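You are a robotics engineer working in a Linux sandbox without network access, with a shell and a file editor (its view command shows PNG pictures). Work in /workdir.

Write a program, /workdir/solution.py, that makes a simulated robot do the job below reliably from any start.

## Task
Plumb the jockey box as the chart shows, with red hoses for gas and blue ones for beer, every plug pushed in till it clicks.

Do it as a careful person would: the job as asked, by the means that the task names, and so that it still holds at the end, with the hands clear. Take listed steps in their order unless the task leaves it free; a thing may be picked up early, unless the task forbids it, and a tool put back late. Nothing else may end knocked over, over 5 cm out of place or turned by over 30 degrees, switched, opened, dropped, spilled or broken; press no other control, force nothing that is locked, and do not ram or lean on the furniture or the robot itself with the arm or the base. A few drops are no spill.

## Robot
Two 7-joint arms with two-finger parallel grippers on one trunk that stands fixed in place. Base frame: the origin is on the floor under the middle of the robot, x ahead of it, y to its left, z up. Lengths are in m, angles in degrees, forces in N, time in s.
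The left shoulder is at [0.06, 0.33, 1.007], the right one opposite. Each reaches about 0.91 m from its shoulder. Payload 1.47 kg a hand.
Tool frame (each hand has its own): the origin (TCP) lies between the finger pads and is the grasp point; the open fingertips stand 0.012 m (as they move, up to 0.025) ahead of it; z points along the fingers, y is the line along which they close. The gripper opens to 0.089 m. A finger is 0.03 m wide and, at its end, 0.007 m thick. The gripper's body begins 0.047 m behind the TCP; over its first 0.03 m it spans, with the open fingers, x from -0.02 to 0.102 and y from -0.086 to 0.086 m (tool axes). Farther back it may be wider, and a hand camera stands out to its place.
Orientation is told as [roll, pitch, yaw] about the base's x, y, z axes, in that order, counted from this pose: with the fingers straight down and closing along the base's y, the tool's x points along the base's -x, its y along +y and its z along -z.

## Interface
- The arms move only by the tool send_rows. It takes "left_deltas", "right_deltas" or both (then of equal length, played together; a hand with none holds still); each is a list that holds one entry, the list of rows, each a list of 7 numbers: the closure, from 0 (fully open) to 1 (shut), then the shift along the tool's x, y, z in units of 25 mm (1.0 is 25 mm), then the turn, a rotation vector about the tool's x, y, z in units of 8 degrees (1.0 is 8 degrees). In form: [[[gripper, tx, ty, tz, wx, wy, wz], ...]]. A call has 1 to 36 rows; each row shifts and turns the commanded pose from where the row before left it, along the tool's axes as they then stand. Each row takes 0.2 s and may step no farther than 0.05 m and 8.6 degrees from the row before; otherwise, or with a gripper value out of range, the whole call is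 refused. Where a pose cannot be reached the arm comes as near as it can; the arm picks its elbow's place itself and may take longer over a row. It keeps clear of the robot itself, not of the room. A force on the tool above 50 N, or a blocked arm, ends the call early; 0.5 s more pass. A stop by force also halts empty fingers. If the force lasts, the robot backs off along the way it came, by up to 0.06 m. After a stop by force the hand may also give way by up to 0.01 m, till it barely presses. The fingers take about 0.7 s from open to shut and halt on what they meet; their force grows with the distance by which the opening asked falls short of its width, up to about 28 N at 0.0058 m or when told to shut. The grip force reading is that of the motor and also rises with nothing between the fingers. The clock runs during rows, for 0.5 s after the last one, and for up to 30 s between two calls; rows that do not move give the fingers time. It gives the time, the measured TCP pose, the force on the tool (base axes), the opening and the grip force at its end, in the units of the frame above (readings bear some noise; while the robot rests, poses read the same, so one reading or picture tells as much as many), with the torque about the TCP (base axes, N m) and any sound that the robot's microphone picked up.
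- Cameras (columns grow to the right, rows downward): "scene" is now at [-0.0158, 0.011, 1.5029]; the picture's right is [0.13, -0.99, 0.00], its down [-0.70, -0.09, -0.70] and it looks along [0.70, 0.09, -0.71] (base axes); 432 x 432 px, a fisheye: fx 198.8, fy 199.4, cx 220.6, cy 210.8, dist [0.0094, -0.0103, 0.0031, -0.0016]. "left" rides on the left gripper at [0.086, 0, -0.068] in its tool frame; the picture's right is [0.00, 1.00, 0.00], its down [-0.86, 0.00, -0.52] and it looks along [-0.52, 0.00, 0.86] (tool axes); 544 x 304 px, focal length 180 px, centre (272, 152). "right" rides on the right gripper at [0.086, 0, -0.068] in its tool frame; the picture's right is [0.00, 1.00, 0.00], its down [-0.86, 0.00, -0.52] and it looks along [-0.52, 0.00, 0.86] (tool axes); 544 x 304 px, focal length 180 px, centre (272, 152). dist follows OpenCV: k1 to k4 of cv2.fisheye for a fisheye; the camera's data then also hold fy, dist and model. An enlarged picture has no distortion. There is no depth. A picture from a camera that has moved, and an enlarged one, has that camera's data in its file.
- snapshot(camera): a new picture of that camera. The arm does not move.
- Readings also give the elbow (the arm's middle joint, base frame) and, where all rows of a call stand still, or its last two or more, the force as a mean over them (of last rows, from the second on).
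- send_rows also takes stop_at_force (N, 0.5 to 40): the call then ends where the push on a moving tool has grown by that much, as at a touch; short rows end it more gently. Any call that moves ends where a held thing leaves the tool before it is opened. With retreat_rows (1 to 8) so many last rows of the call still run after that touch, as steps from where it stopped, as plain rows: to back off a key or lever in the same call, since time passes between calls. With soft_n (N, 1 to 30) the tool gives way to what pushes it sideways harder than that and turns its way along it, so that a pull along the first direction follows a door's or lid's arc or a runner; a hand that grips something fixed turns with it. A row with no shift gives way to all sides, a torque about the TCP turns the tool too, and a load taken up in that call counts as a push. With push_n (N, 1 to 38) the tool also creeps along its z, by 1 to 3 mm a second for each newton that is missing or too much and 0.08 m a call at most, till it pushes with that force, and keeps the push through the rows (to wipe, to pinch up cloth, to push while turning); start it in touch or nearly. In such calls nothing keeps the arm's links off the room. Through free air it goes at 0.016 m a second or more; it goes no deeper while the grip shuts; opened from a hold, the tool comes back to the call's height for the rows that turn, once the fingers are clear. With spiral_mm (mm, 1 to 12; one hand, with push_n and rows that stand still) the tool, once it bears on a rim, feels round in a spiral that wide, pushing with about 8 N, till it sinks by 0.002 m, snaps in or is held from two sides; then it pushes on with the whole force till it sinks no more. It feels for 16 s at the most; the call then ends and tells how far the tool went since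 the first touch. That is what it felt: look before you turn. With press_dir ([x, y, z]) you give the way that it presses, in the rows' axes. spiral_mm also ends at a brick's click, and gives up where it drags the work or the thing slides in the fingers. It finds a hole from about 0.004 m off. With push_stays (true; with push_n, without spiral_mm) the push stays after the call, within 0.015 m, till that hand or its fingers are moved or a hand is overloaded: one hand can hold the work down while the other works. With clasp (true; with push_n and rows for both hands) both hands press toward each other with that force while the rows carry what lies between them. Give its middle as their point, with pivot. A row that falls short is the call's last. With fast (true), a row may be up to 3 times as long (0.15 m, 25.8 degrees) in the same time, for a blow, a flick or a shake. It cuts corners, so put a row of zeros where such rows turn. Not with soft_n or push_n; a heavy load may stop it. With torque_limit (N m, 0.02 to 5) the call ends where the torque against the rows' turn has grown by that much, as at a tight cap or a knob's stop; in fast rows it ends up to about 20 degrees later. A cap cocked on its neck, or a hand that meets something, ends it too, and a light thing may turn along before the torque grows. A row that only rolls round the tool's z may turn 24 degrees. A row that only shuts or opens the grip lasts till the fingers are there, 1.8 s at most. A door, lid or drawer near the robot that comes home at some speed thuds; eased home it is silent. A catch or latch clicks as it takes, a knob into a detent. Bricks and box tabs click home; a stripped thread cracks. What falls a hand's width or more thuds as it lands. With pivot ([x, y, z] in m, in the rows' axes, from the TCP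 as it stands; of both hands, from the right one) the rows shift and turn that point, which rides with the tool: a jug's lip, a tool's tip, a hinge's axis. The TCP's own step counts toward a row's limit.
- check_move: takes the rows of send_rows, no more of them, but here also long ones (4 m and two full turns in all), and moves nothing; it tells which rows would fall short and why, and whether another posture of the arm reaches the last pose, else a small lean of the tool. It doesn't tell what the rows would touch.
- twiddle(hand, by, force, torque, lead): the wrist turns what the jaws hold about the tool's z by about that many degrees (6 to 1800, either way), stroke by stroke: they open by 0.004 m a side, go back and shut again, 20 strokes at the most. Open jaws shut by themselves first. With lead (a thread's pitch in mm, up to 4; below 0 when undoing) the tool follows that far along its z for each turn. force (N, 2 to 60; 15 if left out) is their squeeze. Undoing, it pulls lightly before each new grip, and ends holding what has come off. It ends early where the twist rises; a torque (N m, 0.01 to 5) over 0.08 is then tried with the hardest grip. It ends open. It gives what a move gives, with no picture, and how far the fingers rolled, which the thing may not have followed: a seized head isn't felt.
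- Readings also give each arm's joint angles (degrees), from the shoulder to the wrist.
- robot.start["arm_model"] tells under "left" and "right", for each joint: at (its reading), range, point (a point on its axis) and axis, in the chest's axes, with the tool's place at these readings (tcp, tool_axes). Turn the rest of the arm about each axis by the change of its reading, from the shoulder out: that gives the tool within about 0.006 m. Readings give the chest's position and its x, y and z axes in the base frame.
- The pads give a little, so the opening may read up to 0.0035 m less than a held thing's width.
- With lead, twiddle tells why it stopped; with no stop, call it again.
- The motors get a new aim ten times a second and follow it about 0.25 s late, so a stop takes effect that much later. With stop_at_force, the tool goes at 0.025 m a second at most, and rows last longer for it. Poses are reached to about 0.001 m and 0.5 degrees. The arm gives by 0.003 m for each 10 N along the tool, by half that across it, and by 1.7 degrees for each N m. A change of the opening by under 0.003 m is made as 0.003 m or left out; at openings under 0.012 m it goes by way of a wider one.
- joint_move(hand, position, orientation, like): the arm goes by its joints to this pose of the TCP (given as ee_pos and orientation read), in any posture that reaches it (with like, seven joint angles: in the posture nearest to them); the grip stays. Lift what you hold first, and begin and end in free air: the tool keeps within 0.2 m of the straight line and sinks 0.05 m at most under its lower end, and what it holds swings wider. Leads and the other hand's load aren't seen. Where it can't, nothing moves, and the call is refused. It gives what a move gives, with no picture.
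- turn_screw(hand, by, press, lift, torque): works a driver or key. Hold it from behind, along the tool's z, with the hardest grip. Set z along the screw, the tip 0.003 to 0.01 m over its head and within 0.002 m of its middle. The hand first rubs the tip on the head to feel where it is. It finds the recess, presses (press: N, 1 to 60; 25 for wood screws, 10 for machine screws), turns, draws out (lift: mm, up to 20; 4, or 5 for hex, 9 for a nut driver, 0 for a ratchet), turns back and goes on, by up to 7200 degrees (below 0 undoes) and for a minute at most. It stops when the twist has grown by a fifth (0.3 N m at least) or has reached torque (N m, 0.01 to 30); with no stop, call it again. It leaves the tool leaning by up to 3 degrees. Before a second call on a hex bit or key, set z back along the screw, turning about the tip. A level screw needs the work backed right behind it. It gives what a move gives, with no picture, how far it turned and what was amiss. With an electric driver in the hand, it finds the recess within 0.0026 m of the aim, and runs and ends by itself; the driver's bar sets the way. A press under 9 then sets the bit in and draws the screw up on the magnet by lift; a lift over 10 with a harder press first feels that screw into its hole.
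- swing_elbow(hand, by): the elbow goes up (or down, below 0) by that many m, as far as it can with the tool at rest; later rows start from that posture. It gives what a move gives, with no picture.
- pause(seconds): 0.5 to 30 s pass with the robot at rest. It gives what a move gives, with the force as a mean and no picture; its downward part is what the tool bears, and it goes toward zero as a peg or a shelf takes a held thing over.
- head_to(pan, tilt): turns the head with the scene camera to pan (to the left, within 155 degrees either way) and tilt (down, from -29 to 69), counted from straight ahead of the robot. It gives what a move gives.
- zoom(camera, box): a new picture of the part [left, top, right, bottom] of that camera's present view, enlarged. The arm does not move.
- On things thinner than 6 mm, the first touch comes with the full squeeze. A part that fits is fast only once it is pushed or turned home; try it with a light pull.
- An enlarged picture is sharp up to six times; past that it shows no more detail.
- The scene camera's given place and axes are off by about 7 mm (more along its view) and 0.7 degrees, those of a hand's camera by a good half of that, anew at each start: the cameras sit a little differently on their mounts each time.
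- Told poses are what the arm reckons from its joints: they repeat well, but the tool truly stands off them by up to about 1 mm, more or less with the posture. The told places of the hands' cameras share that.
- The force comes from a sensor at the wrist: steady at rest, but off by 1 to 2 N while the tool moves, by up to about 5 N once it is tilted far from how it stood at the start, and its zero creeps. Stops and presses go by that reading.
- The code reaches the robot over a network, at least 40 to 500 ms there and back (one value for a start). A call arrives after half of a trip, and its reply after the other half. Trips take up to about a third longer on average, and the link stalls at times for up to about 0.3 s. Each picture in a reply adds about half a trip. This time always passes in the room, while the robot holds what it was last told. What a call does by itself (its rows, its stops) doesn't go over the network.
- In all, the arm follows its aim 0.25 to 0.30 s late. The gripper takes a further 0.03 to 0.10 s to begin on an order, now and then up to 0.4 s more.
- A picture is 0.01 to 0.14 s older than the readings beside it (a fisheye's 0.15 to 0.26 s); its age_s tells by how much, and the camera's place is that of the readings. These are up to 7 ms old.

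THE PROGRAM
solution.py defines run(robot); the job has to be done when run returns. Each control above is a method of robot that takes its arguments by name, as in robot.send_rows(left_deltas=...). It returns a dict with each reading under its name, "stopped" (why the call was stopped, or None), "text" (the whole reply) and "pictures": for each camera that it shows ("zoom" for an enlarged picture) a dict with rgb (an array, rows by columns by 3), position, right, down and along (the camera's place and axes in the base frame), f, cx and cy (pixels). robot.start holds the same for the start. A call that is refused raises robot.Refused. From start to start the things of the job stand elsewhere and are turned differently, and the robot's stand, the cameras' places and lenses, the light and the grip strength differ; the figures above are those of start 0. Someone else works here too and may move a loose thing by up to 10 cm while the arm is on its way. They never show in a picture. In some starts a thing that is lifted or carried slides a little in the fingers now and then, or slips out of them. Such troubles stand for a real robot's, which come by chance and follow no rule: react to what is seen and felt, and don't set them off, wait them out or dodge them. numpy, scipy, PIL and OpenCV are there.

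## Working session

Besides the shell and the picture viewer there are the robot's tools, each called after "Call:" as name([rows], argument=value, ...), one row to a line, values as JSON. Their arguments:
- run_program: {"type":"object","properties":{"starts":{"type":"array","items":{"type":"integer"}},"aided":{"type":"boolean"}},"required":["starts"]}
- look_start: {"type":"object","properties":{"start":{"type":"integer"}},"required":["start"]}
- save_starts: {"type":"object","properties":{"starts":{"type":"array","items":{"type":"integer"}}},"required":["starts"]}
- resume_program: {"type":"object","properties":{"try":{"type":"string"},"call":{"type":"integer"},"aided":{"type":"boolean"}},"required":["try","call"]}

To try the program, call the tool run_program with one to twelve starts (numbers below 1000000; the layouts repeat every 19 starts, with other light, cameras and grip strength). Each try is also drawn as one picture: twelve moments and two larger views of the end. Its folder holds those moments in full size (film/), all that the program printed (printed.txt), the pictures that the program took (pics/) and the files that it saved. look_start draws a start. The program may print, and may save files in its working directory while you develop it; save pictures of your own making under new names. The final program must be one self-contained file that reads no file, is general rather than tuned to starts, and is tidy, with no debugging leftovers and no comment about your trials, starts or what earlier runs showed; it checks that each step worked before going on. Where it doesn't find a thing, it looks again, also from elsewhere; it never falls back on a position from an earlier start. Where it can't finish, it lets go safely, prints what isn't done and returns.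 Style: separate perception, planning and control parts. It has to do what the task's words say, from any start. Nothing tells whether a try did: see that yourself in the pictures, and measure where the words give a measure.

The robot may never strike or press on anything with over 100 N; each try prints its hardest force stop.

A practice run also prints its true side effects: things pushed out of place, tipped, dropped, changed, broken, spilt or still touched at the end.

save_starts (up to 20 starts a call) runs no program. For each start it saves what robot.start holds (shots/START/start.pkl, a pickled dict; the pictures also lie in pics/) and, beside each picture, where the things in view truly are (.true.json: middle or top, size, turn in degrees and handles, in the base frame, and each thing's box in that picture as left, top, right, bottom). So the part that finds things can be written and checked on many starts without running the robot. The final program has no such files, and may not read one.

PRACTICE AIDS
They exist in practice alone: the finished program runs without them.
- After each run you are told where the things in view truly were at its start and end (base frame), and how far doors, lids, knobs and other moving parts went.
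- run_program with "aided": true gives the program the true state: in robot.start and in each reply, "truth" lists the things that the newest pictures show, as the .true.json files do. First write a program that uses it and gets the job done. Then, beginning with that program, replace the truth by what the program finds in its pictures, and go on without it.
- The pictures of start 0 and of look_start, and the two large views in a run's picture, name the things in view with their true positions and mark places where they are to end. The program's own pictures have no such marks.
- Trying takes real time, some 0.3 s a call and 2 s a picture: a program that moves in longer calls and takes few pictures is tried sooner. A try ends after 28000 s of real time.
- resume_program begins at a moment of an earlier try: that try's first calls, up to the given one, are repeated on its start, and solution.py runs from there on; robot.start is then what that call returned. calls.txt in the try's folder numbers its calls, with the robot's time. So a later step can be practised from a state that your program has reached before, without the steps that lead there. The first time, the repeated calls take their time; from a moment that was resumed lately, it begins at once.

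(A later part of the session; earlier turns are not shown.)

```bash
cd /workdir && sed -n 850,1330p solution.py
```

```text
    clutter = np.vstack([top.at_height(spots, table + HOSE_RADIUS), strands])
    return Survey(plugs, hoses, find_crossings(top, hoses), strands, clutter)

@dataclass
class Bench:
    """The table and what stands on it. `misses` are the poses at which a step has come to nothing, and `snags`
    counts how often a hose has held a hand back."""
    table: float
    fixtures: list
    colour: np.ndarray = None
    outline: np.ndarray = None
    sockets: list = field(default_factory=list)
    misses: list = field(default_factory=list)
    snags: int = 0

    @property
    def kegs(self):
        return [fixture for fixture in self.fixtures if fixture.kind == "keg"]

    def inside(self, points):
        """How far these points lie within the table's edge."""
        normals = unit(np.roll(self.outline, -1, 0) - self.outline)[:, ::-1] * [-1, 1]
        normals *= np.sign(np.sum((self.outline.mean(0) - self.outline) * normals, 1))[:, None]
        return np.min(np.sum((np.asarray(points)[..., None, :2] - self.outline) * normals, -1), -1)

    def lean_of(self, keg):
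        """The angle by which a keg is tipped, going by how high its top is."""
        return max(keg.middle[2] - self.table - KINDS["keg"][2], 0) / KEG_RADIUS

    def missed(self, pose):
        """How often a step at about this pose has come to nothing."""
        offsets = (miss - pose for miss in self.misses)
        return sum(np.linalg.norm(off[:3]) < 0.012 and abs(off[3]) < 0.4 and abs(off[5]) < 0.25 for off in offsets)

    def keg_socket(self, socket):
        """The socket that the chart joins to this one of the regulator or the box."""
        return next(other for other in self.sockets
                    if other.on_keg and (other.colour, other.drink) == (socket.colour, socket.drink))


def table_view(views, table):
    return top_view(views, table + BODY_RADIUS, (0.05, 1.0), (-0.85, 0.85), 0.001)


def follow_fixtures(top, bench):
    """Set the fixtures to where their free sockets show now, if they have been moved."""
    rings = find_rings(top)
    for fixture in bench.fixtures:
        free = [socket.index for socket in bench.sockets if socket.fixture is fixture and not socket.filled]
        others = [socket.point for socket in bench.sockets if socket.fixture is not fixture or socket.filled]
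        strays = [ring for ring in rings if np.linalg.norm(top.project(others) - ring.pixel, axis=1).min() > 20]
        pixels = match_rings(top, strays, fixture, free, 0.13) if free else None
        if pixels is not None:
            shifts = top.at_height(pixels, fixture.middle[2]) - fixture.points[free]
            if np.linalg.norm(shifts, axis=1).max() > 0.005:
                fixture.points = fixture.points + shifts


def check_sockets(top, bench):
    """A socket that shows open has no plug in it, whatever was heard."""
    rings = find_rings(top)
    for socket in bench.sockets:
        socket.filled &= match_rings(top, rings, socket.fixture, [socket.index], 0.008) is None


def close_up(view, point, step, half=0.06):
    """A top view of what lies round a point at its height, from a hand's camera."""
    return top_view([view], point[2], (point[0] - half, point[0] + half), (point[1] - half, point[1] + half), step)


def plug_near(view, point, yaw, colour, bench):
    """The plug that lies about here, in a picture from close by; None if there is none."""
    plugs = find_plugs(close_up(view, point, 0.0005), point[2] - BODY_RADIUS, colour, bench.colour)
    return next((plug for plug in plugs if plug.score > 0.65 and plug.axis @ heading(yaw) > 0.9
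                 and np.linalg.norm(plug.at(HOLD_DISTANCE) - point) < 0.015), None)


def hose_near(view, point, yaw, colour):
    """The point and the bearing of the hose that runs about here, in a picture from close by."""
    top = close_up(view, point, 0.001)
    level = colour_map(top.rgb, colour)
    if level.max() <= 0.5:
        return None
    pixels, angles = centre_lines(top.rgb, level)
    points, turns = top.at_height(pixels, point[2]), wrap(2 * (-angles - np.pi / 2 - yaw)) / 2
    misfits = np.linalg.norm(points - point, axis=1) / 0.015 + np.abs(turns) / 0.8
    if not len(points) or misfits.min() > 1.3:
        return None
    best = misfits.argmin()
    near = (np.linalg.norm(points - points[best], axis=1) < 0.007) & (np.abs(turns - turns[best]) < 0.3)
    return points[near].mean(0), yaw + turns[near].mean()


# ======================================================================================
# Planning
# ======================================================================================
# A pose is (x, y, z, yaw, pitch, roll) of the point between a hand's fingertips. At pitch 0
# the fingers point down and the camera is behind them, seen along the yaw. A plug is held
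# across the fingers with its tip pointing away from the camera. The hand leans back from
# the plug, most of all for the tall box, to keep the gripper's body off the panel, and it
# rolls about the plug where something stands close beside it.

HOLD_POINT = np.array([0.0, 0.0, 0.0213])
LEANS = {"regulator": np.radians([16, 25]), "box": np.radians([24]), "keg": np.radians([16, 25])}
BLOCKED = 0.3
LOW = 0.05
# A finished hose from its panel on: (share of the way across to the keg, share of its bow, height).
ARCH = np.array([(0, 0.2, 0.055), (0.05, 0.6, 0.04), (0.25, 0.9, 0.04), (0.55, 1, 0.07),
                 (0.8, 0.82, 0.15), (0.93, 0.4, 0.24)])
FINGERS_DOWN = np.diag([-1.0, 1.0, -1.0])


def pose_at(point, yaw, pitch=0.0, roll=0.0):
    return np.r_[point, yaw, pitch, roll]


def moved(pose, shift):
    return pose + np.r_[shift, 0, 0, 0]


def axes_at(yaw, pitch, roll=0.0):
    return Rotation.from_euler("yxz", np.stack(np.broadcast_arrays(pitch, roll, yaw), -1)).as_matrix()


def pose_like(point, axes, like):
    """The pose with these axes whose yaw is nearest to that of another."""
    pitch, roll, yaw = Rotation.from_matrix(axes).as_euler("yxz")
    return pose_at(point, like[3] + wrap(yaw - like[3]), pitch, roll)


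def tool_of(pose):
    """The TCP and the tool's axes for a pose, or for many."""
    axes = axes_at(*pose[..., 3:].T) @ FINGERS_DOWN
    return pose[..., :3] - axes @ HOLD_POINT, axes


def plug_axes(pose, socket):
    """The directions (along, left, up) of a plug that a hand at this pose holds before a socket."""
    return axes_at(pose[3], np.pi / 2 * socket.on_keg, pose[5])


def rising(pose):
    """The way up out of a grasp, for each metre of height: straight, or along fingers that are rolled."""
    return UP + np.tan(pose[5]) * heading(pose[3] - np.pi / 2)


def through(start, waypoints, step=0.035, twist=0.125):
    """Poses (or pairs of them) in even steps from `start` through the waypoints."""
    poses = []
    for stop in waypoints:
        change = stop - start
        sizes = np.linalg.norm(change.reshape(-1, 2, 3), axis=-1) / [step, twist]
        count = max(1, int(np.ceil(sizes.max())))
        poses += [start + change * number / count for number in range(1, count + 1)]
        start = stop
    return np.array(poses)


def shoulder_of(hand):
    return np.array([0.06, 0.33 * SIDE[hand], 1.007])


def stretch(point, hand):
    """How far a point lies from this hand's shoulder, seen from above."""
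    return np.linalg.norm(np.asarray(point)[..., :2] - shoulder_of(hand)[:2], axis=-1)


def extension(pose, hand):
    """How far the wrist is from the shoulder at this pose; the arm is straight at 0.65."""
    tcp, axes = tool_of(pose)
    x, y, z = (tcp - shoulder_of(hand)) @ axes
    return float(np.hypot(np.hypot(x, y) - 0.076, z - 0.247))


def park_pose(hand):
    """Where a hand waits, out of the head camera's way."""
    return pose_at([0.20, 0.55 * SIDE[hand], 1.13], SIDE[hand] * np.pi / 4)


def fingertip_drop(pose, opening):
    """How far the lowest corner of a fingertip is below the point between the fingertips."""
    return 0.003 * np.cos(pose[4]) + 0.015 * abs(np.sin(pose[4])) + (opening / 2 + 0.007) * abs(np.sin(pose[5]))


@dataclass
class Grip:
    """How a plug sits in a hand: the lean, and its tip's place (along, left, up) from the fingers."""
    lean: float
    tip: np.ndarray

    @classmethod
    def at(cls, pose, height):
        """The grip on a lying plug when the hand is at this pose, so high over the table."""
        return cls(-pose[4], np.array([STEM_END - HOLD_DISTANCE, 0.0, BODY_RADIUS - height]))

    @property
    def middle(self):
        """The place of the middle of the plug's body."""
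        return self.tip - [STEM_END - BODY_END / 2, 0, 0]

    def slipped(self, shift, tilt):
        """The grip after the plug has shifted and tilted about its middle."""
        return Grip(self.lean + tilt, (self.middle + shift) @ turn([0, tilt, 0]) + self.tip - self.middle)

    def pose_before(self, socket, like, gap):
        """The pose with the plug's tip this far before a socket, turned about the plug `like` another."""
        pose = pose_at(socket.at(-gap), like[3], np.pi / 2 * socket.on_keg - self.lean, like[5])
        return moved(pose, -plug_axes(pose, socket) @ self.tip)


# ---- Room for the hand ---------------------------------------------------------------

def hand_shape(opening):
    """The hand as balls (x, y, z, radius) in the tool's frame."""
    return np.array([(x, side * y, z, radius) for side in (1, -1) for x, y, z, radius in [
        (0, opening / 2, 0.012, 0.014), (0, opening / 2 + 0.005, -0.012, 0.015),
        (0, 0.038 + 0.36 * opening, -0.044, 0.016),
        (0, 0.024, -0.078, 0.027), (0, 0.024, -0.11, 0.027), (0, 0.024, -0.14, 0.027),
        (-0.04, 0.01, -0.088, 0.017), (-0.04, 0.01, -0.125, 0.017),
        (0, 0.012, -0.18, 0.04), (0, 0, -0.23, 0.042), (0, 0, -0.28, 0.05),
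        (0.088, 0, -0.072, 0.02), (0.05, 0, -0.11, 0.016)]])


def distance_to_fixtures(points, bench):
    """How far these points are from the kegs, the regulator, the box and the plugs in them."""
    def outside(*excess):
        return np.linalg.norm(np.maximum(excess, 0), axis=0) + np.minimum(np.max(excess, axis=0), 0)

    height, distances = points[..., 2] - bench.table, []
    for fixture in bench.fixtures:
        offset = points - fixture.middle
        if fixture.kind == "keg":
            away = np.linalg.norm(offset[..., :2], axis=-1)
            distances += [outside(away - KEG_RADIUS, height - 0.115), outside(away - 0.06, offset[..., 2])]
        for front, rear, width, top in BLOCKS.get(fixture.kind, ()):
            distances.append(outside(np.abs(offset @ fixture.back - (front + rear) / 2) - (rear - front) / 2,
                                     np.abs(offset @ np.cross(fixture.back, UP)) - width / 2, height - top))
    for socket in bench.sockets:
        if socket.filled:
            distances += [np.linalg.norm(points - socket.at(-run), axis=-1) - 0.009 for run in (0.01, 0.025, 0.04)]
    return np.min(distances, axis=0)


def hand_balls(poses, opening):
    """The middles of the hand's balls at each of these poses, and their radii."""
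    (tcps, axes), shape = tool_of(np.atleast_2d(poses)), hand_shape(opening)
    return tcps[:, None] + np.einsum("nij,bj->nbi", axes, shape[:, :3]), shape[:, 3]


def clearance(poses, bench, opening=0.02):
    """The least distance of the hand from the fixtures at each of these poses."""
    middles, radii = hand_balls(poses, opening)
    return (distance_to_fixtures(middles, bench) - radii).min(1)


def way_is_clear(waypoints, bench, margin=0.004, loaded=False, opening=0.02):
    poses = np.vstack([waypoints[0], through(waypoints[0], waypoints[1:], step=0.012)])
    tips = poses[3:, :3] + 0.033 * axes_at(poses[3:, 3], poses[3:, 4] + LEANS["keg"][0])[..., 0]
    if loaded and distance_to_fixtures(tips, bench).min(initial=1) < 0.004:
        return False
    return clearance(poses, bench, opening).min() > margin


def keeps_off(waypoints, strands):
    """Whether the hand goes this way with no more than a brush against the finished hoses."""
    middles, radii = hand_balls(through(waypoints[0], waypoints[1:], step=0.008), 0.02)
    return np.all(cKDTree(strands).query(middles)[0] > 0.6 * radii + 0.002)


def room_along(points, yaws, runs, things):
    """How near, seen from above, these things come to spots so far ahead of each of the points."""
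    tree = cKDTree(things[:, :2])
    return np.min([tree.query((points + run * heading(yaws))[..., :2])[0] for run in runs], axis=0)


def low_ones(strands, bench):
    """The parts of the finished hoses that lie too low to be pushed aside by the hand."""
    return strands[strands[:, 2] < bench.table + LOW]


def overhang(points, yaws, strands, bench):
    """How much the finished hoses, which arch over the table, are in the way of a hand at these points.

    From BLOCKED on, one could get between the fingers; less is for those that the hand would push aside.
    """
    high_ones = strands[strands[:, 2] > bench.table + LOW]
    return (20 * np.maximum(0.045 - room_along(points, yaws, (0.01, -0.02), strands), 0)
            + 3 * np.maximum(0.05 - room_along(points, yaws, (-0.06, -0.09, -0.12), high_ones), 0))


def hindrance(points, yaws, strands, bench):
    """How much the finished hoses hang over plugs at these points, lie on them or cut them off from the robot."""
    way_out = room_along(points, np.full(np.shape(yaws), np.pi), np.arange(0.03, 0.25, 0.04), strands)
    return (np.minimum(overhang(points, yaws, strands, bench) + BLOCKED * ramp(way_out, 0.065, 0.035), 2 * BLOCKED)
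            + 0.5 * np.minimum(overhang(points, yaws, low_ones(strands, bench), bench), 2 * BLOCKED))


def expected_course(panel, bench):
    """About how the hose from this socket to its keg will arch; the nearer the keg, the further it bows out."""
    keg, back = bench.keg_socket(panel).at(FERRULE_END), panel.fixture.back
    left = np.cross(UP, back)
    span = (keg - panel.point) @ left
    shares, bows, heights = ARCH.T[..., None]
    spots = (panel.point + shares * span * left - bows * (0.27 - 0.25 * abs(span)) * back) * [1, 1, 0]
    return resampled(np.vstack([spots + (bench.table + heights) * UP, keg]), 0.004)


def finger_rooms(point, yaw, clutter):
    """How far to the left and to the right of a grasp the nearest thing lies that a finger could land on."""
    along, across = ((clutter - point) @ heading(yaw + angle) for angle in (0, np.pi / 2))
    beside = across[np.abs(along) < 0.018]
    return np.array([np.min(side * beside, where=side * beside > -0.002, initial=0.05) for side in (1, -1)])


# ---- Taking hold ---------------------------------------------------------------------

CRUISE_HEIGHT = 0.32
HOVER_HEIGHT = 0.05
CARRY_HEIGHT = 0.24
SWING_HEIGHT = 0.24
LOOK_GAP = 0.04
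# How far a held plug may be from the socket of its other end, and how far apart the tips of a stretched hose lie.
TAUT, STRETCHED = 0.57, 0.752
# How much of a hose, from the tip of its plug on, stands straight out of a socket.
STUB = 0.17
# A hose that is held farther than this behind its plug does not follow where the fingers point.
LONG_LEAD = 0.16
PLUG_OPENINGS = (0.032, 0.027, 0.023)
HOSE_OPENINGS = (0.026, 0.018)
# How a hand may stand over what it takes: (turn from the way that the plug points, lean, roll).
FOR_SOCKET = {kind: [(0, lean, roll) for lean in leans for roll in (0, -0.16, 0.16)] for kind, leans in LEANS.items()}
FOR_PLUG_SHIFT = [(flip, 0.17 * (not roll), roll) for flip in (0, np.pi)
                  for roll in (0, -0.16, 0.16, -0.3, 0.3, -0.42, 0.42)]
FOR_HOSE_SHIFT = [(flip, 0, roll) for flip in (0, np.pi) for roll in (0, -0.2, 0.2)]


@dataclass(eq=False)
class Grasp:
    """A way to take a plug, or (with no plug) to take its hose `behind` the plug."""
    hand: str
    colour: str
    pose: np.ndarray
    flip: float
    opening: float
    plug: Plug = None
    behind: float = 0.0
    cost: float = 0.0
    approach: list = None

    @property
    def rise(self):
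        """How high the hand has to be for the plug to be off the table."""
        return 0.04 + 0.5 * min(self.behind, LONG_LEAD)

    def is_free_of(self, strands, bench):
        return overhang(self.pose[:3], self.pose[3], strands, bench) < BLOCKED

    def above(self, height):
        return moved(self.pose, height * rising(self.pose))

    @property
    def grip(self):
        return Grip.at(self.pose, fingertip_drop(self.pose, self.opening))


def can_face(yaw, hand):
    """Whether the hand's wrist may be able to take this yaw."""
    return -60 < SIDE[hand] * np.degrees(yaw) < 320


def can_reach(pose, hand):
    return can_face(pose[3], hand) and extension(pose, hand) < 0.63 and stretch(pose, hand) > 0.17


def aloft(pose, hand, bench):
    """The pose above this one from which the hand travels, drawn in where the arm is short."""
    shoulder = shoulder_of(hand)[:2]
    reach = np.clip(stretch(pose, hand), 0.26, 0.55)
    return pose_at(np.r_[shoulder + reach * unit(pose[:2] - shoulder), bench.table + CRUISE_HEIGHT], pose[3], -0.15)


def has_approach(grasp, survey, bench):
    """Find a way from the waiting place to just over a grasp; False if the hand has no room there.

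    Where a finished hose is in the way, the hand comes down in front of it and moves in low.
    """
    if grasp.approach is None:
        top, hover = aloft(grasp.pose, grasp.hand, bench), grasp.above(HOVER_HEIGHT)
        ways = ([moved(top, [-back, 0, 0]), moved(hover, [-front, 0, 0.04 * (front < 0.05)]), hover]
                for back, front in ((0, 0), (0.05, 0.017), (0.1, 0.033), (0.08, 0.07), (0.12, 0.11)))
        ways = [way for way in ways if stretch(way[0], grasp.hand) > 0.15]
        ways.sort(key=lambda way: not keeps_off(way[:2], survey.strands))
        grasp.approach = next((way for way in ways or [[top, moved(hover, 0.04 * UP), hover]]
                               if way_is_clear([park_pose(grasp.hand), *way, grasp.pose], bench,
                                               opening=grasp.opening)), [])
    return bool(grasp.approach)


def grasps_at(point, axis, openings, others, stances, hands, survey, bench, **what):
    """The ways for these hands to close their fingers round what lies at this point along this axis.

    The upper finger of a hand that is well rolled passes over a hose that lies beside a plug.
    """
    rooms = finger_rooms(point, bearing(axis), others)
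    over_hoses = finger_rooms(point, bearing(axis), others[others[:, 2] > bench.table + 0.007])
    over_hoses = np.where(rooms > 0.009, over_hoses - BODY_RADIUS, rooms)
    for hand, (flip, lean, roll), turns in itertools.product(hands, stances, (-1, 0, 1)):
        pose = pose_at(point, bearing(axis) + flip + 2 * np.pi * turns, -lean, roll)
        room = np.where(np.array([1, -1]) * roll * np.cos(flip) > 0.25, over_hoses, rooms).min()
        opening = next((opening for opening in openings[bool(roll):] if opening / 2 + 0.008 < room), None)
        misses = bench.missed(pose)
        if not opening or misses > 1 or not can_reach(pose, hand) or bench.inside(point) < 0.012:
            continue
        if (overhang(point, pose[3], low_ones(survey.strands, bench), bench) < BLOCKED
                and clearance(pose, bench, opening)[0] > 0.004):
            cost = (8 * (openings[0] - opening) + 0.6 * abs(roll) + 0.5 * abs(lean - stances[0][1]) * (not roll)
                    + min(overhang(point, pose[3], survey.strands, bench), 2 * BLOCKED) + 0.1 * misses
                    + max(stretch(point, hand) - 0.5, 0) + 0.03 * abs(SIDE[hand] * pose[3] - np.pi / 2))
            yield Grasp(hand, pose=pose, flip=flip, opening=opening, cost=cost, **what)


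def clutter_round(plug, survey):
    """All that lies on the table but the plug itself."""
    offset = survey.clutter - plug.face
    along, across = offset @ plug.axis, offset @ np.cross(UP, plug.axis)
    own = (np.abs(across) < 0.016) & (along > BODY_END - 0.012) & (along < 0.012)
    runs = np.arange(BODY_END, STEM_END, 0.003)
    others = [other.at(run) for other in survey.plugs if other is not plug for run in runs]
    paths = [hose.path for hose in survey.hoses if hose is not survey.hose_of(plug)]
    return np.vstack([survey.clutter[~own], np.reshape(others, (-1, 3))] + paths)


def clutter_beside(hose, survey):
    """All that lies on the table but this hose and its plugs."""
    own = hose.spots
    widths = np.where(np.arange(len(own)) < len(hose.path), 0.008, 0.016)
    distances, nearest = cKDTree(own[:, :2]).query(survey.clutter[:, :2])
    paths = [other.path for other in survey.hoses if other is not hose]
    return np.vstack([survey.clutter[distances > widths[nearest]]] + paths)


def plug_grasps(plug, stances, survey, bench, hands=HANDS):
    """The ways to take a plug straight from the table, the best first."""
    if not isinstance(plug, Plug):
        return []
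    grasps = grasps_at(plug.at(HOLD_DISTANCE), plug.axis, PLUG_OPENINGS, clutter_round(plug, survey), stances, hands,
                       survey, bench, colour=plug.colour, plug=plug)
    return sorted(grasps, key=lambda grasp: grasp.cost)


def free_grasps(plug, stances, survey, bench, hands=HANDS):
    """The ways to take a plug that the hand can get to past the finished hoses, the best first."""
    return [grasp for grasp in plug_grasps(plug, stances, survey, bench, hands)
            if grasp.is_free_of(survey.strands, bench) and has_approach(grasp, survey, bench)]


def hose_grasps(hose, end, survey, bench, hands):
    """The ways to take a hose near one end."""
    path, others = hose.path_from(end), clutter_beside(hose, survey)
    run = arc_lengths(path)
    for distance in np.arange(0.025, min(run[-1] - 0.02, HOSE_LENGTH / 2 - hose.hidden(end)), 0.015):
        ahead, point, back = (path[np.searchsorted(run, distance + shift)] for shift in (-0.015, 0, 0.015))
        behind = distance + hose.hidden(end) + HOLD_DISTANCE - FERRULE_END
        for grasp in grasps_at(point, heading(bearing(ahead - back)), HOSE_OPENINGS, others, FOR_HOSE_SHIFT, hands,
                               survey, bench, colour=hose.colour, behind=behind):
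            grasp.cost += 0.25 + 4 * behind
            yield grasp


# ---- Carrying ------------------------------------------------------------------------

@dataclass(eq=False)
class Errand:
    """One hand's part of a plan: take hold, lift (in step with the other hand, if that has a
    part too), and carry to a socket or to a place on the table."""
    grasp: Grasp
    lift: list
    carry: list
    socket: Socket = None
    tipping: "Tipping" = None
```

```bash
cd /workdir && sed -n 1330,1790p solution.py
```

```text
    @property
    def waypoints(self):
        end = [self.grasp.grip.pose_before(self.socket, self.carry[-1], -STEM_END - 0.008)] if self.socket else []
        return self.grasp.approach + [self.grasp.pose] + self.lift + self.carry + end


def lifted(grasp, rise, back):
    """The pose to which a hand rises from a grasp, drawing back along the hose and coming upright."""
    away = min(2 * rise, 0.1) * (rising(grasp.pose) - UP) - back * heading(grasp.pose[3] + grasp.flip)
    return pose_at(grasp.pose[:3] + rise * UP + away, *grasp.pose[3:5])


def has_room_at(socket, grip, like, hand, bench):
    way = [grip.pose_before(socket, like, gap) for gap in (LOOK_GAP, -STEM_END)]
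    return extension(way[1], hand) < 0.615 and way_is_clear(way, bench)


def ways_to_panel(start, grip, hand, socket, bench):
    """Ways to a socket of the regulator or the box, the plainest first."""
    for roll in sorted(np.linspace(-0.9, 0.9, 13), key=abs):
        like = pose_at(socket.point, bearing(socket.fixture.back), 0, roll)
        if abs(like[3] - start[3]) < np.radians(280) and has_room_at(socket, grip, like, hand, bench):
            staged = moved(grip.pose_before(socket, like, LOOK_GAP + 0.025), 0.02 * UP)
            for share, back in ((0.7, 0.02), (0.7, 0.07), (0.2, 0.07), (0.2, 0.14)):
                middle = moved(start + share * (staged - start), [-back, 0, 0.02])
                yield [middle, staged, grip.pose_before(socket, like, LOOK_GAP)]


def ways_to_keg(start, grip, hand, socket, bench):
    """Ways to a socket on a keg; the hand tips over while it points across, where the wrist turns freely."""
    for angle in (120, 105, 135, 90, 150, 160, 170, 75, 185):
        like = pose_at(socket.point, SIDE[hand] * np.radians(angle))
        if has_room_at(socket, grip, like, hand, bench):
            over = grip.pose_before(socket, like, LOOK_GAP)
            for back in (0.08, 0.15):
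                middle = pose_at(over[:3] + [-back, 0, 0.03], SIDE[hand] * np.radians(min(angle, 120)), 0.75 * over[4])
                yield [middle, moved(over, [-0.02, 0, 0.03]), over]


def way_to(socket, start, grip, hand, bench, tether=None):
    """The best clear way to a socket that leaves slack in a hose tied at `tether`; None if there is none."""
    ways = (ways_to_keg if socket.on_keg else ways_to_panel)(start, grip, hand, socket, bench)
    if bench.misses:
        ways = sorted(ways, key=lambda way: bench.missed(way[-1]))
    return next((way for way in ways
                 if is_slack([start] + way, tether) and way_is_clear([start] + way, bench, loaded=True)), None)


def is_slack(way, tether):
    if tether is None:
        return True
    spans = [np.linalg.norm(pose[:3] - tether) for pose in way]
    return max(spans) <= max(spans[0], TAUT)


def tether_of(hose):
    return hose.anchor and hose.anchor.at(FERRULE_END)


def lifting_ways(hose, grasps, ends, survey, bench):
    """Ways on which both hands raise a hose, round the front of any that arch over it, and come to these poses."""
    firsts = [lifted(grasp, 0.05, 0.015) for grasp in grasps]
    middle = np.mean(firsts, 0)[:3]

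    def stage(span, front, height):
        share = min(span / np.linalg.norm(firsts[0][:3] - firsts[1][:3]), 1)
        points = [middle + share * (first[:3] - middle) for first in firsts]
        return [pose_at([max(min(point[0], front), 0.22), point[1], bench.table + height], *first[3:5])
                for point, first in zip(points, firsts)]

    routes = [[stage(0.56, max(first[0] for first in firsts) - back, CARRY_HEIGHT)] for back in (0.0, 0.04, 0.08)]
    front = survey.strands[:, 0].min(initial=np.inf) - 0.05
    if front < hose.path[:, 0].max():
        routes.insert(0, [stage(0.63, front, 0.15), stage(0.58, front, CARRY_HEIGHT + 0.08)])
    for route in routes:
        ways = [list(way) for way in zip(firsts, *route, ends)]
        if all(way_is_clear([grasp.pose] + way, bench, loaded=True) and keeps_off([grasp.pose] + way, survey.strands)
               for grasp, way in zip(grasps, ways)):
            yield ways


def grasp_pairs(hose, hands, stances, survey, bench):
    """The ways for these hands to take both plugs of a hose, each from its own stances, the best first."""
    if not all(isinstance(end, Plug) for end in hose.ends) or abs(hose.path[0, 1] - hose.path[-1, 1]) < 0.2:
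        return []
    plugs = sorted(hose.ends, key=lambda plug: SIDE[hands[1]] * plug.face[1])
    choices = [free_grasps(plug, some, survey, bench, [hand]) for plug, some, hand in zip(plugs, stances, hands)]
    return sorted(itertools.product(*choices), key=lambda pair: pair[0].cost + pair[1].cost)


def liftings(hose, hands, kinds, waiting, survey, bench):
    """Grasps on both plugs, fit for sockets of these kinds, and ways to lift the hose till the second hand is
    about at `waiting`."""
    for grasps in grasp_pairs(hose, hands, [FOR_SOCKET[kind] for kind in kinds], survey, bench):
        places = ([pose_at(np.r_[waiting - [back, SIDE[hands[1]] * apart], bench.table + CARRY_HEIGHT + 0.3 * back],
                           SIDE[grasp.hand] * np.pi / 2, grasp.pose[4]) for grasp, apart in zip(grasps, (0.5, 0))]
                  for back in (0, 0.06, 0.12))
        ways = (lifts for ends in places for lifts in lifting_ways(hose, grasps, ends, survey, bench))
        yield from ((grasps, lifts) for lifts in itertools.islice(ways, 2))


def hands_for(panel, bench):
    """The hand away from the keg that belongs to this socket, and the one on its side."""
    return HANDS[::-1] if bench.keg_socket(panel).point[1] > panel.point[1] else HANDS


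def holding_up(start, others_way, panel, keg, hand, survey, bench):
    """Where a hand keeps a hose from sweeping the table while the other hand takes its end this way to a panel;
    None if there is no such place."""
    for aside, height, back in itertools.product((0.45, 0.38, 0.3), (0.33, 0.27), (0.19, 0.25, 0.31)):
        pose = np.r_[keg.point[0] - back, panel.point[1] + SIDE[hand] * aside, bench.table + height, start[3:]]
        if (can_reach(pose, hand) and max(np.linalg.norm((other - pose)[:3]) for other in others_way) < TAUT + 0.02
                and way_is_clear([start, pose], bench, loaded=True) and keeps_off([start, pose], survey.strands)):
            return pose
    return None


def two_handed_plans(hose, panel, survey, bench):
    """Plans that take a hose by both its plugs and connect it, first at the panel, then at the keg."""
    keg, hands = bench.keg_socket(panel), hands_for(panel, bench)
    aside = min(abs(keg.point[1] - panel.point[1]) + 0.1, 0.42)
    waiting = np.array([keg.point[0] - 0.19, panel.point[1] + SIDE[hands[1]] * aside])
    for (first, second), lifts in liftings(hose, hands, (panel.fixture.kind, "keg"), waiting, survey, bench):
        to_panel = way_to(panel, lifts[0][-1], first.grip, first.hand, bench)
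        held_up = holding_up(lifts[1][-1], to_panel, panel, keg, second.hand, survey, bench) if to_panel else None
        to_keg = held_up is not None and way_to(keg, held_up, second.grip, second.hand, bench, panel.at(FERRULE_END))
        if to_keg:
            yield [Errand(first, lifts[0] + to_panel[:1], to_panel[1:], panel),
                   Errand(second, lifts[1] + [held_up], to_keg, keg)]


def relay_plans(hose, panel, survey, bench):
    """Plans for a panel that only the hand on the keg's side reaches: the other lays its plug down for that hand."""
    hands, waiting = hands_for(panel, bench), panel.point[:2] - [0.2, 0]
    for (far, near), lifts in liftings(hose, hands, ("keg", panel.fixture.kind), waiting, survey, bench):
        carry = way_to(panel, lifts[1][-1], near.grip, near.hand, bench, lifts[0][-1][:3])
        asides = (way for way in ways_aside(far, lifts[0][-1], panel, survey, bench)
                  if stretch(way[-1], near.hand) < 0.68)
        for aside in itertools.islice(asides, 2 if carry else 0):
            yield [Errand(near, lifts[1], carry, panel), Errand(far, lifts[0], aside)]


def one_handed_plans(hose, end, socket, survey, bench):
    """Plans that take one plug and push it into this socket."""
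    for grasp in free_grasps(end, FOR_SOCKET[socket.fixture.kind], survey, bench):
        lift = lifted(grasp, 0.12 if socket.on_keg else 0.06, 0.025)
        way = way_to(socket, lift, grasp.grip, grasp.hand, bench, tether_of(hose))
        if way and way_is_clear([grasp.pose, lift], bench) and keeps_off([grasp.pose, lift, way[0]], survey.strands):
            yield [Errand(grasp, [lift], way, socket)]


# ---- Looking ahead -------------------------------------------------------------------
# Here a hose is a line of points from one plug's tip to the other's. Lines come in stacks, so
# that many ways in which a hose might lie are weighed at once.

def plugs_on(lines):
    """Where the plug at the start of each of these lines is held, and the way that it points."""
    outward = unit((lines[:, 0] - lines[:, 5]) * [1, 1, 0])
    return lines[:, 0] - (STEM_END - HOLD_DISTANCE) * outward, np.arctan2(outward[:, 1], outward[:, 0])


def taking_costs(lines, hand, bench):
    """How hard it is for this hand to take the plug at the start of each line, other hoses aside.

    At about BLOCKED it has to be shifted first, and at twice that it can only be drawn away by its hose.
    """
    points, yaws = plugs_on(lines)
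    reach, inside = stretch(points, hand), bench.inside(points)
    poses = np.column_stack(np.broadcast_arrays(*points.T[:2], bench.table + BODY_RADIUS, yaws, -LEANS["box"][0], 0))
    return (3 * np.maximum(reach - 0.55, 0) + 3 * np.maximum(0.24 - reach, 0) + 2 * np.maximum(0.07 - inside, 0)
            + 2 * BLOCKED * (ramp(clearance(poses, bench, PLUG_OPENINGS[0]), 0.02, -0.035) + ramp(inside, 0.03, 0.0)))


def gaps(lines, others):
    """How far, seen from above, each point of a line is from the other line."""
    first, second = (some[..., 0] + 1j * some[..., 1] for some in (lines, others))
    return np.abs(first[:, :, None] - second[:, None]).min(2)


def crowding(lines, others):
    """How much another hose, and more so its plugs, is in the way of the fingers at the start of each line."""
    room = np.minimum(gaps(lines[:, 2:6], others), gaps(lines[:, 2:6], others[:, np.r_[1:5, -5:-1]]) - 0.006).min(1)
    return 1.7 * BLOCKED * ramp(room, 0.036, 0.0)


def piles_of(crossings):
    """How often each hose lies on each other one."""
    return sum((Counter({(crossing.upper, crossing.lower): crossing.weight}) for crossing in crossings), Counter())


def burden(times):
    """The risk in raising a hose on which another lies so many times: that one may be wound up or thrown off."""
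    return 3 * BLOCKED * np.minimum(times, 1) + 0.15 * times


def passes(starts, stops, line):
    """How often the straight way from each start to its stop crosses a line; a near miss counts in part."""
    ways, offsets = unit(stops - starts)[:, None], line - starts[:, None]
    along, across = np.sum(offsets * ways, -1), np.cross(ways, offsets)[..., 2]
    ahead = np.where(along > 0, np.linalg.norm(stops - starts, axis=1)[:, None] - along, -1)
    crossed = np.sum((across[:, 1:] * across[:, :-1] < 0) & (ahead[:, 1:] > 0), axis=1)
    return np.maximum(crossed, 0.6 * ramp(np.min(np.abs(across), axis=1, where=ahead > 0.1, initial=1), 0.025, 0.008))


def peril(lines, bench):
    """How near each of these lines is to sliding over the table's edge."""
    return 4 * BLOCKED * ramp(bench.inside(lines[:, 6:-6:3]).min(1), 0.035, -0.02)


def contact(lines, hose, survey):
    """The share of each of these lines that lies on or right beside the other loose hoses."""
    others = np.vstack([NOTHING] + [other.spots for other in survey.hoses if other is not hose])
    return np.mean(cKDTree(others[:, :2]).query(lines[:, ::2, :2])[0] < 0.014, axis=1)


def highest(values):
    return functools.reduce(np.maximum, values, np.zeros((1, 1)))


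def span_of(panel, bench):
    return np.linalg.norm(bench.keg_socket(panel).point - panel.point)


class Outlook:
    """How hard it will be to connect the loose hoses, in each order in which that can be done.

    A finished hose arches over the table and the hoses that are still on it. The arches that are there or come
    next count the most, as there is time to get out from under the others.
    """
    ARCH_WEIGHTS = (1.5, 1.5, 0.7, 0.5)

    def __init__(self, survey, bench, shifted=None, lays=None):
        """With `lays`, it is for each of the ways in which the `shifted` hose may come to lie."""
        piles = lays.piles(shifted, survey) if shifted else piles_of(survey.crossings)
        self.bench, self.hoses = bench, [hose for hose in survey.hoses if not hose.anchor]
        self.panels = [socket for socket in bench.sockets if not socket.on_keg and not socket.filled]
        lines = {hose: lays.lines if hose is shifted else hose.line(hose.ends[0])[None] for hose in self.hoses}
        ends = {hose: sorted([line, line[:, ::-1]], key=lambda end: -end[:, 0, 1].mean())
                for hose, line in lines.items()}
        arches = {None: survey.strands, **{panel: expected_course(panel, bench) for panel in self.panels}}
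        self.taking = {hose: sum(taking_costs(end, hand, bench) for end, hand in zip(ends[hose], HANDS))
                       for hose in self.hoses}
        self.perils = {hose: peril(line, bench) for hose, line in lines.items()}
        self.crowded, self.burdened, self.hindered = {}, {}, {}
        for hose, other in itertools.permutations(self.hoses, 2):
            self.crowded[hose, other] = np.array([crowding(end, lines[other]) for end in ends[hose]])
            self.burdened[hose, other] = burden(piles[other, hose]) + 0.05 * piles[hose, other]
        self.buried = {hose: np.minimum(sum(piles[other, hose] for other in self.hoses), 1) for hose in self.hoses}
        for hose, (panel, strands) in itertools.product(self.hoses, arches.items()):
            depth = np.maximum(lines[hose][..., 0].mean(1) - strands[:, 0].min(initial=np.inf), 0)
            at_ends = [hindrance(*plugs_on(end), strands, bench) for end in ends[hose]]
            self.hindered[hose, panel] = np.array(at_ends + [1.2 * depth])

    def access(self, hose, later, built):
        """How hard it is to get at both plugs of a hose, with these still on the table and those connections built."""
        crowded = highest(self.crowded[hose, other] for other in later)
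        arches = zip((None,) + built, self.ARCH_WEIGHTS)
        hindered = highest(weight * self.hindered[hose, arch] for arch, weight in arches)
        return self.taking[hose] * (1.5 if built else 1) + crowded.sum(0) + hindered.sum(0)

    def difficulty(self, hose, panel, later, built):
        """Of each colour the long connection should come first, as the short one bows out over more of the table."""
        longer = any(span_of(other, self.bench) > span_of(panel, self.bench)
                     for other in self.panels if other.colour == panel.colour and other not in built)
        return (self.access(hose, later, built) * (1 + 0.5 * self.buried[hose])
                + sum(self.burdened[hose, other] for other in later)
                + 2 * BLOCKED * longer + self.perils[hose] * (1 if built else 0.5))

    def beginnings(self):
        """For each hose and socket to begin with, the cost of the easiest order."""
        costs = {}
        for hoses, panels in itertools.product(itertools.permutations(self.hoses),
                                               itertools.permutations(self.panels, len(self.hoses))):
            if hoses and all(hose.colour == panel.colour for hose, panel in zip(hoses, panels)):
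                cost = sum(self.difficulty(hoses[i], panels[i], hoses[i + 1:], panels[:i]) for i in range(len(hoses)))
                costs[hoses[0], panels[0]] = np.minimum(cost, costs.get((hoses[0], panels[0]), np.inf))
        return costs

    def cost(self):
        return np.min(list(self.beginnings().values()) or [[0.0]], axis=0)


# ---- Moving a hose to a better place -------------------------------------------------

@dataclass
class Lays:
    """Ways in which a hose may lie once one end has been laid down anew: its lines from that end, and
    the roots from which it runs straight there.

    Held low, a hose is drawn along its own course. Held `high`, it stretches out, and its other plug comes
    straight toward the hand. Either way it has to be pulled; pushed back along itself, it bulges and springs.
    """
    before: np.ndarray
    high: bool
    lines: np.ndarray
    roots: np.ndarray
    costs: np.ndarray

    @classmethod
    def of(cls, line, high, anchored, survey, bench):
        tips = np.array(list(itertools.product(np.arange(0.2, 0.72, 0.015), np.arange(-0.68, 0.69, 0.02),
                                               [bench.table + BODY_RADIUS])))
        length, travel = arc_lengths(line)[-1], np.linalg.norm(tips - line[0], axis=1)
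        fixed, stretches = STUB * anchored, high or anchored
        reaches = np.minimum(0.33 + travel + stretches, length - fixed)
        roots = points_along(line, reaches)
        spans = np.linalg.norm(tips - roots, axis=1)
        slack = (STRETCHED - fixed - 0.05 * anchored if stretches else np.linalg.norm(line[0] - roots, axis=1)) - spans
        runs = np.linspace(0, STRETCHED if stretches else length, LINE_POINTS)[:, None]
        lines = np.where((runs < spans)[..., None], tips + runs[..., None] * unit(roots - tips),
                         points_along(line, reaches + runs - spans))
        good = (travel > 0.04) & (bench.inside(tips) > 0.03) & (slack > 0 if anchored else slack < 0.03)
        belly = np.sqrt(3 / 8 * spans * np.maximum(reaches - spans - 0.006, 0))
        costs = (0.07 * travel + (5 if anchored else 1) * np.maximum(slack - 0.01, 0)
                 + 2 * BLOCKED * (not anchored) * ramp(bench.inside((tips + roots) / 2) - belly, 0.03, -0.03))
        lays = cls(line, high, lines.swapaxes(0, 1), roots, costs).only(good)
        near_part = lays.lines[:, :50:3]
        lays.costs += ramp(distance_to_fixtures(near_part, bench).min(1), 0.03, 0)
        return lays.only(cKDTree(survey.strands[:, :2]).query(near_part[..., :2])[0].min(1) > 0.02 * high - 0.001)

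    @classmethod
    def lanes(cls, hose, survey, bench):
        """The straight lines across the table, in front of the finished hoses, in which both hands can lay a hose."""
        places = np.array(list(itertools.product(np.arange(0.2, 0.64, 0.012), np.arange(-0.27, 0.28, 0.03),
                                                 [bench.table + BODY_RADIUS], np.linspace(-0.2, 0.2, 9))))
        runs = STRETCHED * np.linspace(0.5, -0.5, LINE_POINTS)[:, None]
        lines = places[:, None, :3] + runs * heading(np.pi / 2 + places[:, 3:])
        lines = lines[bench.inside(lines[:, [0, -1]]).min(1) > 0.04]
        lines = lines[np.minimum(distance_to_fixtures(lines[:, ::3], bench),
                                 cKDTree(survey.strands[:, :2]).query(lines[:, ::3, :2])[0] + 0.01).min(1) > 0.03]
        before = max((hose.line(end) for end in hose.ends), key=lambda line: line[0, 1])
        travel = np.linalg.norm(lines - before, axis=2)
        costs = 0.07 * travel.mean(1) + 0.8 * contact(lines, hose, survey)
        return cls(before, True, lines, lines[:, -1], costs).only(travel.max(1) > 0.03)

    def only(self, rows):
        return replace(self, lines=self.lines[rows], roots=self.roots[rows], costs=self.costs[rows])

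    def run_to(self, points):
        """How far these points are along the hose as it lay before."""
        return arc_lengths(self.before)[cKDTree(self.before[:, :2]).query(points[..., :2])[1]]

    def piles(self, hose, survey):
        """How often each hose will lie on each other one.

        The end comes down on top of all that it passes. If it is held low, it is free to move only as far
        as the first hose that lies on it; the crossings from there on stay till the other end is drawn out of them.
        """
        own = [crossing for crossing in survey.crossings if hose in (crossing.upper, crossing.lower)]
        piles, pivots = piles_of(crossing for crossing in survey.crossings if crossing not in own), self.roots
        if not self.high:
            pinned = min((self.run_to(crossing.point) for crossing in own if crossing.lower is hose), default=np.inf)
            free = np.minimum(self.run_to(self.roots), pinned - 0.04)
            pivots, tails = points_along(self.before, free), self.run_to(self.lines[:, -1])
            for crossing in own:
                run = self.run_to(crossing.point)
                piles[crossing.upper, crossing.lower] += crossing.weight * (free < run) * ramp(run - tails, 0.05, 0.01)
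        for other in survey.hoses:
            if other is not hose:
                piles[hose, other] += passes(self.lines[:, 0], pivots, other.line(other.ends[0]))
        return piles

    def holds(self, grasp, start, bench):
        """The poses of a hand with this grasp that lay the end down, and the effort to get there from `start`.

        The longer the end that dangles from the hand, the more room it needs from the table's edge.
        """
        plugs, yaws = plugs_on(self.lines)
        points, turns = plugs - grasp.behind * heading(yaws), wrap(yaws + grasp.flip - start[3])
        room = np.minimum(bench.inside(plugs), bench.inside(points))
        travel = np.linalg.norm((points - start[:3])[:, :2], axis=1)
        efforts = (self.costs + 0.03 * np.abs(turns) + (not self.high) * (0.02 + 0.2 * travel + grasp.behind)
                   + 2 * np.maximum(stretch(points, grasp.hand) - 0.58, 0)
                   + 8 * np.maximum(0.04 + 0.5 * grasp.behind - room, 0))
        return np.column_stack(np.broadcast_arrays(*points.T, start[3] + turns, grasp.pose[4], 0)), efforts


def swing(grasp, lift, pose, root, bench):
    """Waypoints on which a hand raises a hose, swings it about `root` into line with a pose, and draws it there."""
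    def raised(like, span):
        offset = (like[:3] - root) * [1, 1, 0]
        spot = root + (min(np.linalg.norm(offset), span) - 0.07) * unit(offset)
        return pose_at(np.r_[spot[:2], bench.table + max(SWING_HEIGHT, grasp.behind + 0.03)], like[3], pose[4])

    taut = STRETCHED - STEM_END + HOLD_DISTANCE - grasp.behind
    return [raised(lift, np.inf), raised(pose, taut), raised(pose, np.inf)]


def way_down(grasp, pose):
    """The last waypoints before a hand lays a hose down at this pose; they lay its dangling end out."""
    ahead = 0.3 * min(grasp.behind, LONG_LEAD) * heading(pose[3] + grasp.flip)
    return [moved(pose, grasp.rise * UP + ahead), moved(pose, 0.012 * UP)]


def can_lay(grasp, way, tether, strands, bench):
    return (all(can_reach(pose, grasp.hand) for pose in way) and is_slack(way, tether)
            and way_is_clear(way, bench, loaded=True, opening=grasp.opening) and keeps_off(way, strands))


def free_end_costs(lines, hose, anchor, survey, bench):
    """How hard it is to take the free plug of a hose that is plugged in at `anchor`, for each of these lines."""
    others = (crowding(lines, other.line(other.ends[0])[None]) for other in survey.hoses if other is not hose)
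    return (taking_costs(lines, hands_for(anchor, bench)[1], bench)
            + highest(others)[0] + hindrance(*plugs_on(lines), survey.strands, bench))


def ways_aside(grasp, start, anchor, survey, bench):
    """Ways to lay down a held plug whose hose has been plugged in at `anchor`, the best first."""
    lays = Lays.of(np.array([start[:3], anchor.at(STEM_END - STUB), anchor.at(STEM_END)]), False, True, survey, bench)
    poses, efforts = lays.holds(grasp, start, bench)
    costs = efforts + free_end_costs(lays.lines, survey.hose_of(grasp.plug), anchor, survey, bench)
    ways = (way_down(grasp, pose) for pose in poses[np.argsort(costs)[:200]])
    tether = anchor.at(FERRULE_END)
    return itertools.islice((way for way in ways if can_lay(grasp, [start] + way, tether, survey.strands, bench)), 10)


@dataclass
class Shift:
    """A way to lay a hose down anew with one hand: how hard the job is after it, what effort it takes, and how
    far it moves each end."""
    hose: Hose
    grasp: Grasp
    pose: np.ndarray
    root: np.ndarray
    after: float
    effort: float
    moves: dict

    def plans(self, strands, survey, bench):
        """Its plan, if the hand has room for it and keeps off these parts of the finished hoses."""
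        grasp = self.grasp
        lift = lifted(grasp, grasp.rise, 0.005 + 0.1 * grasp.behind)
        way = [] if self.root is None else swing(grasp, lift, self.pose, self.root, bench)
        way += way_down(grasp, self.pose)
        if (grasp.is_free_of(strands, bench) and has_approach(grasp, survey, bench)
                and way_is_clear([grasp.pose, lift], bench) and keeps_off([grasp.pose, lift], strands)
                and can_lay(grasp, [lift] + way, tether_of(self.hose), strands, bench)):
            yield [Errand(grasp, [lift], way)]


def upset_by(hose, survey):
    """The risk in raising this hose."""
    piles = piles_of(survey.crossings)
    return sum(burden(piles[other, hose]) for other in survey.hoses)


def drag_of(hose, survey):
    """The risk in each metre by which this hose is drawn: those on it, and more so those wound round it, come along."""
    piles = piles_of(survey.crossings)
    return sum(min(piles[other, hose], 1) * (0.3 + 0.9 * min(piles[hose, other], 1)) for other in survey.hoses)


def shifts_by(hose, end, survey, bench, hands=HANDS, least=0.0):
    """The best shifts of a hose by this end that move its other end by `least` or more."""
    grasps = plug_grasps(end, FOR_PLUG_SHIFT, survey, bench, hands) + list(hose_grasps(hose, end, survey, bench, hands))
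    grasps, line = sorted(grasps, key=lambda grasp: grasp.cost)[:24], hose.line(end)
    can_rise = not hose.anchor and cKDTree(survey.strands[:, :2]).query(line[:, :2])[0].min() > 0.02
    upset, drag = 1.3 * upset_by(hose, survey), drag_of(hose, survey)
    for high in {False, bool(can_rise)}:
        lays = Lays.of(line, high, bool(hose.anchor), survey, bench)
```

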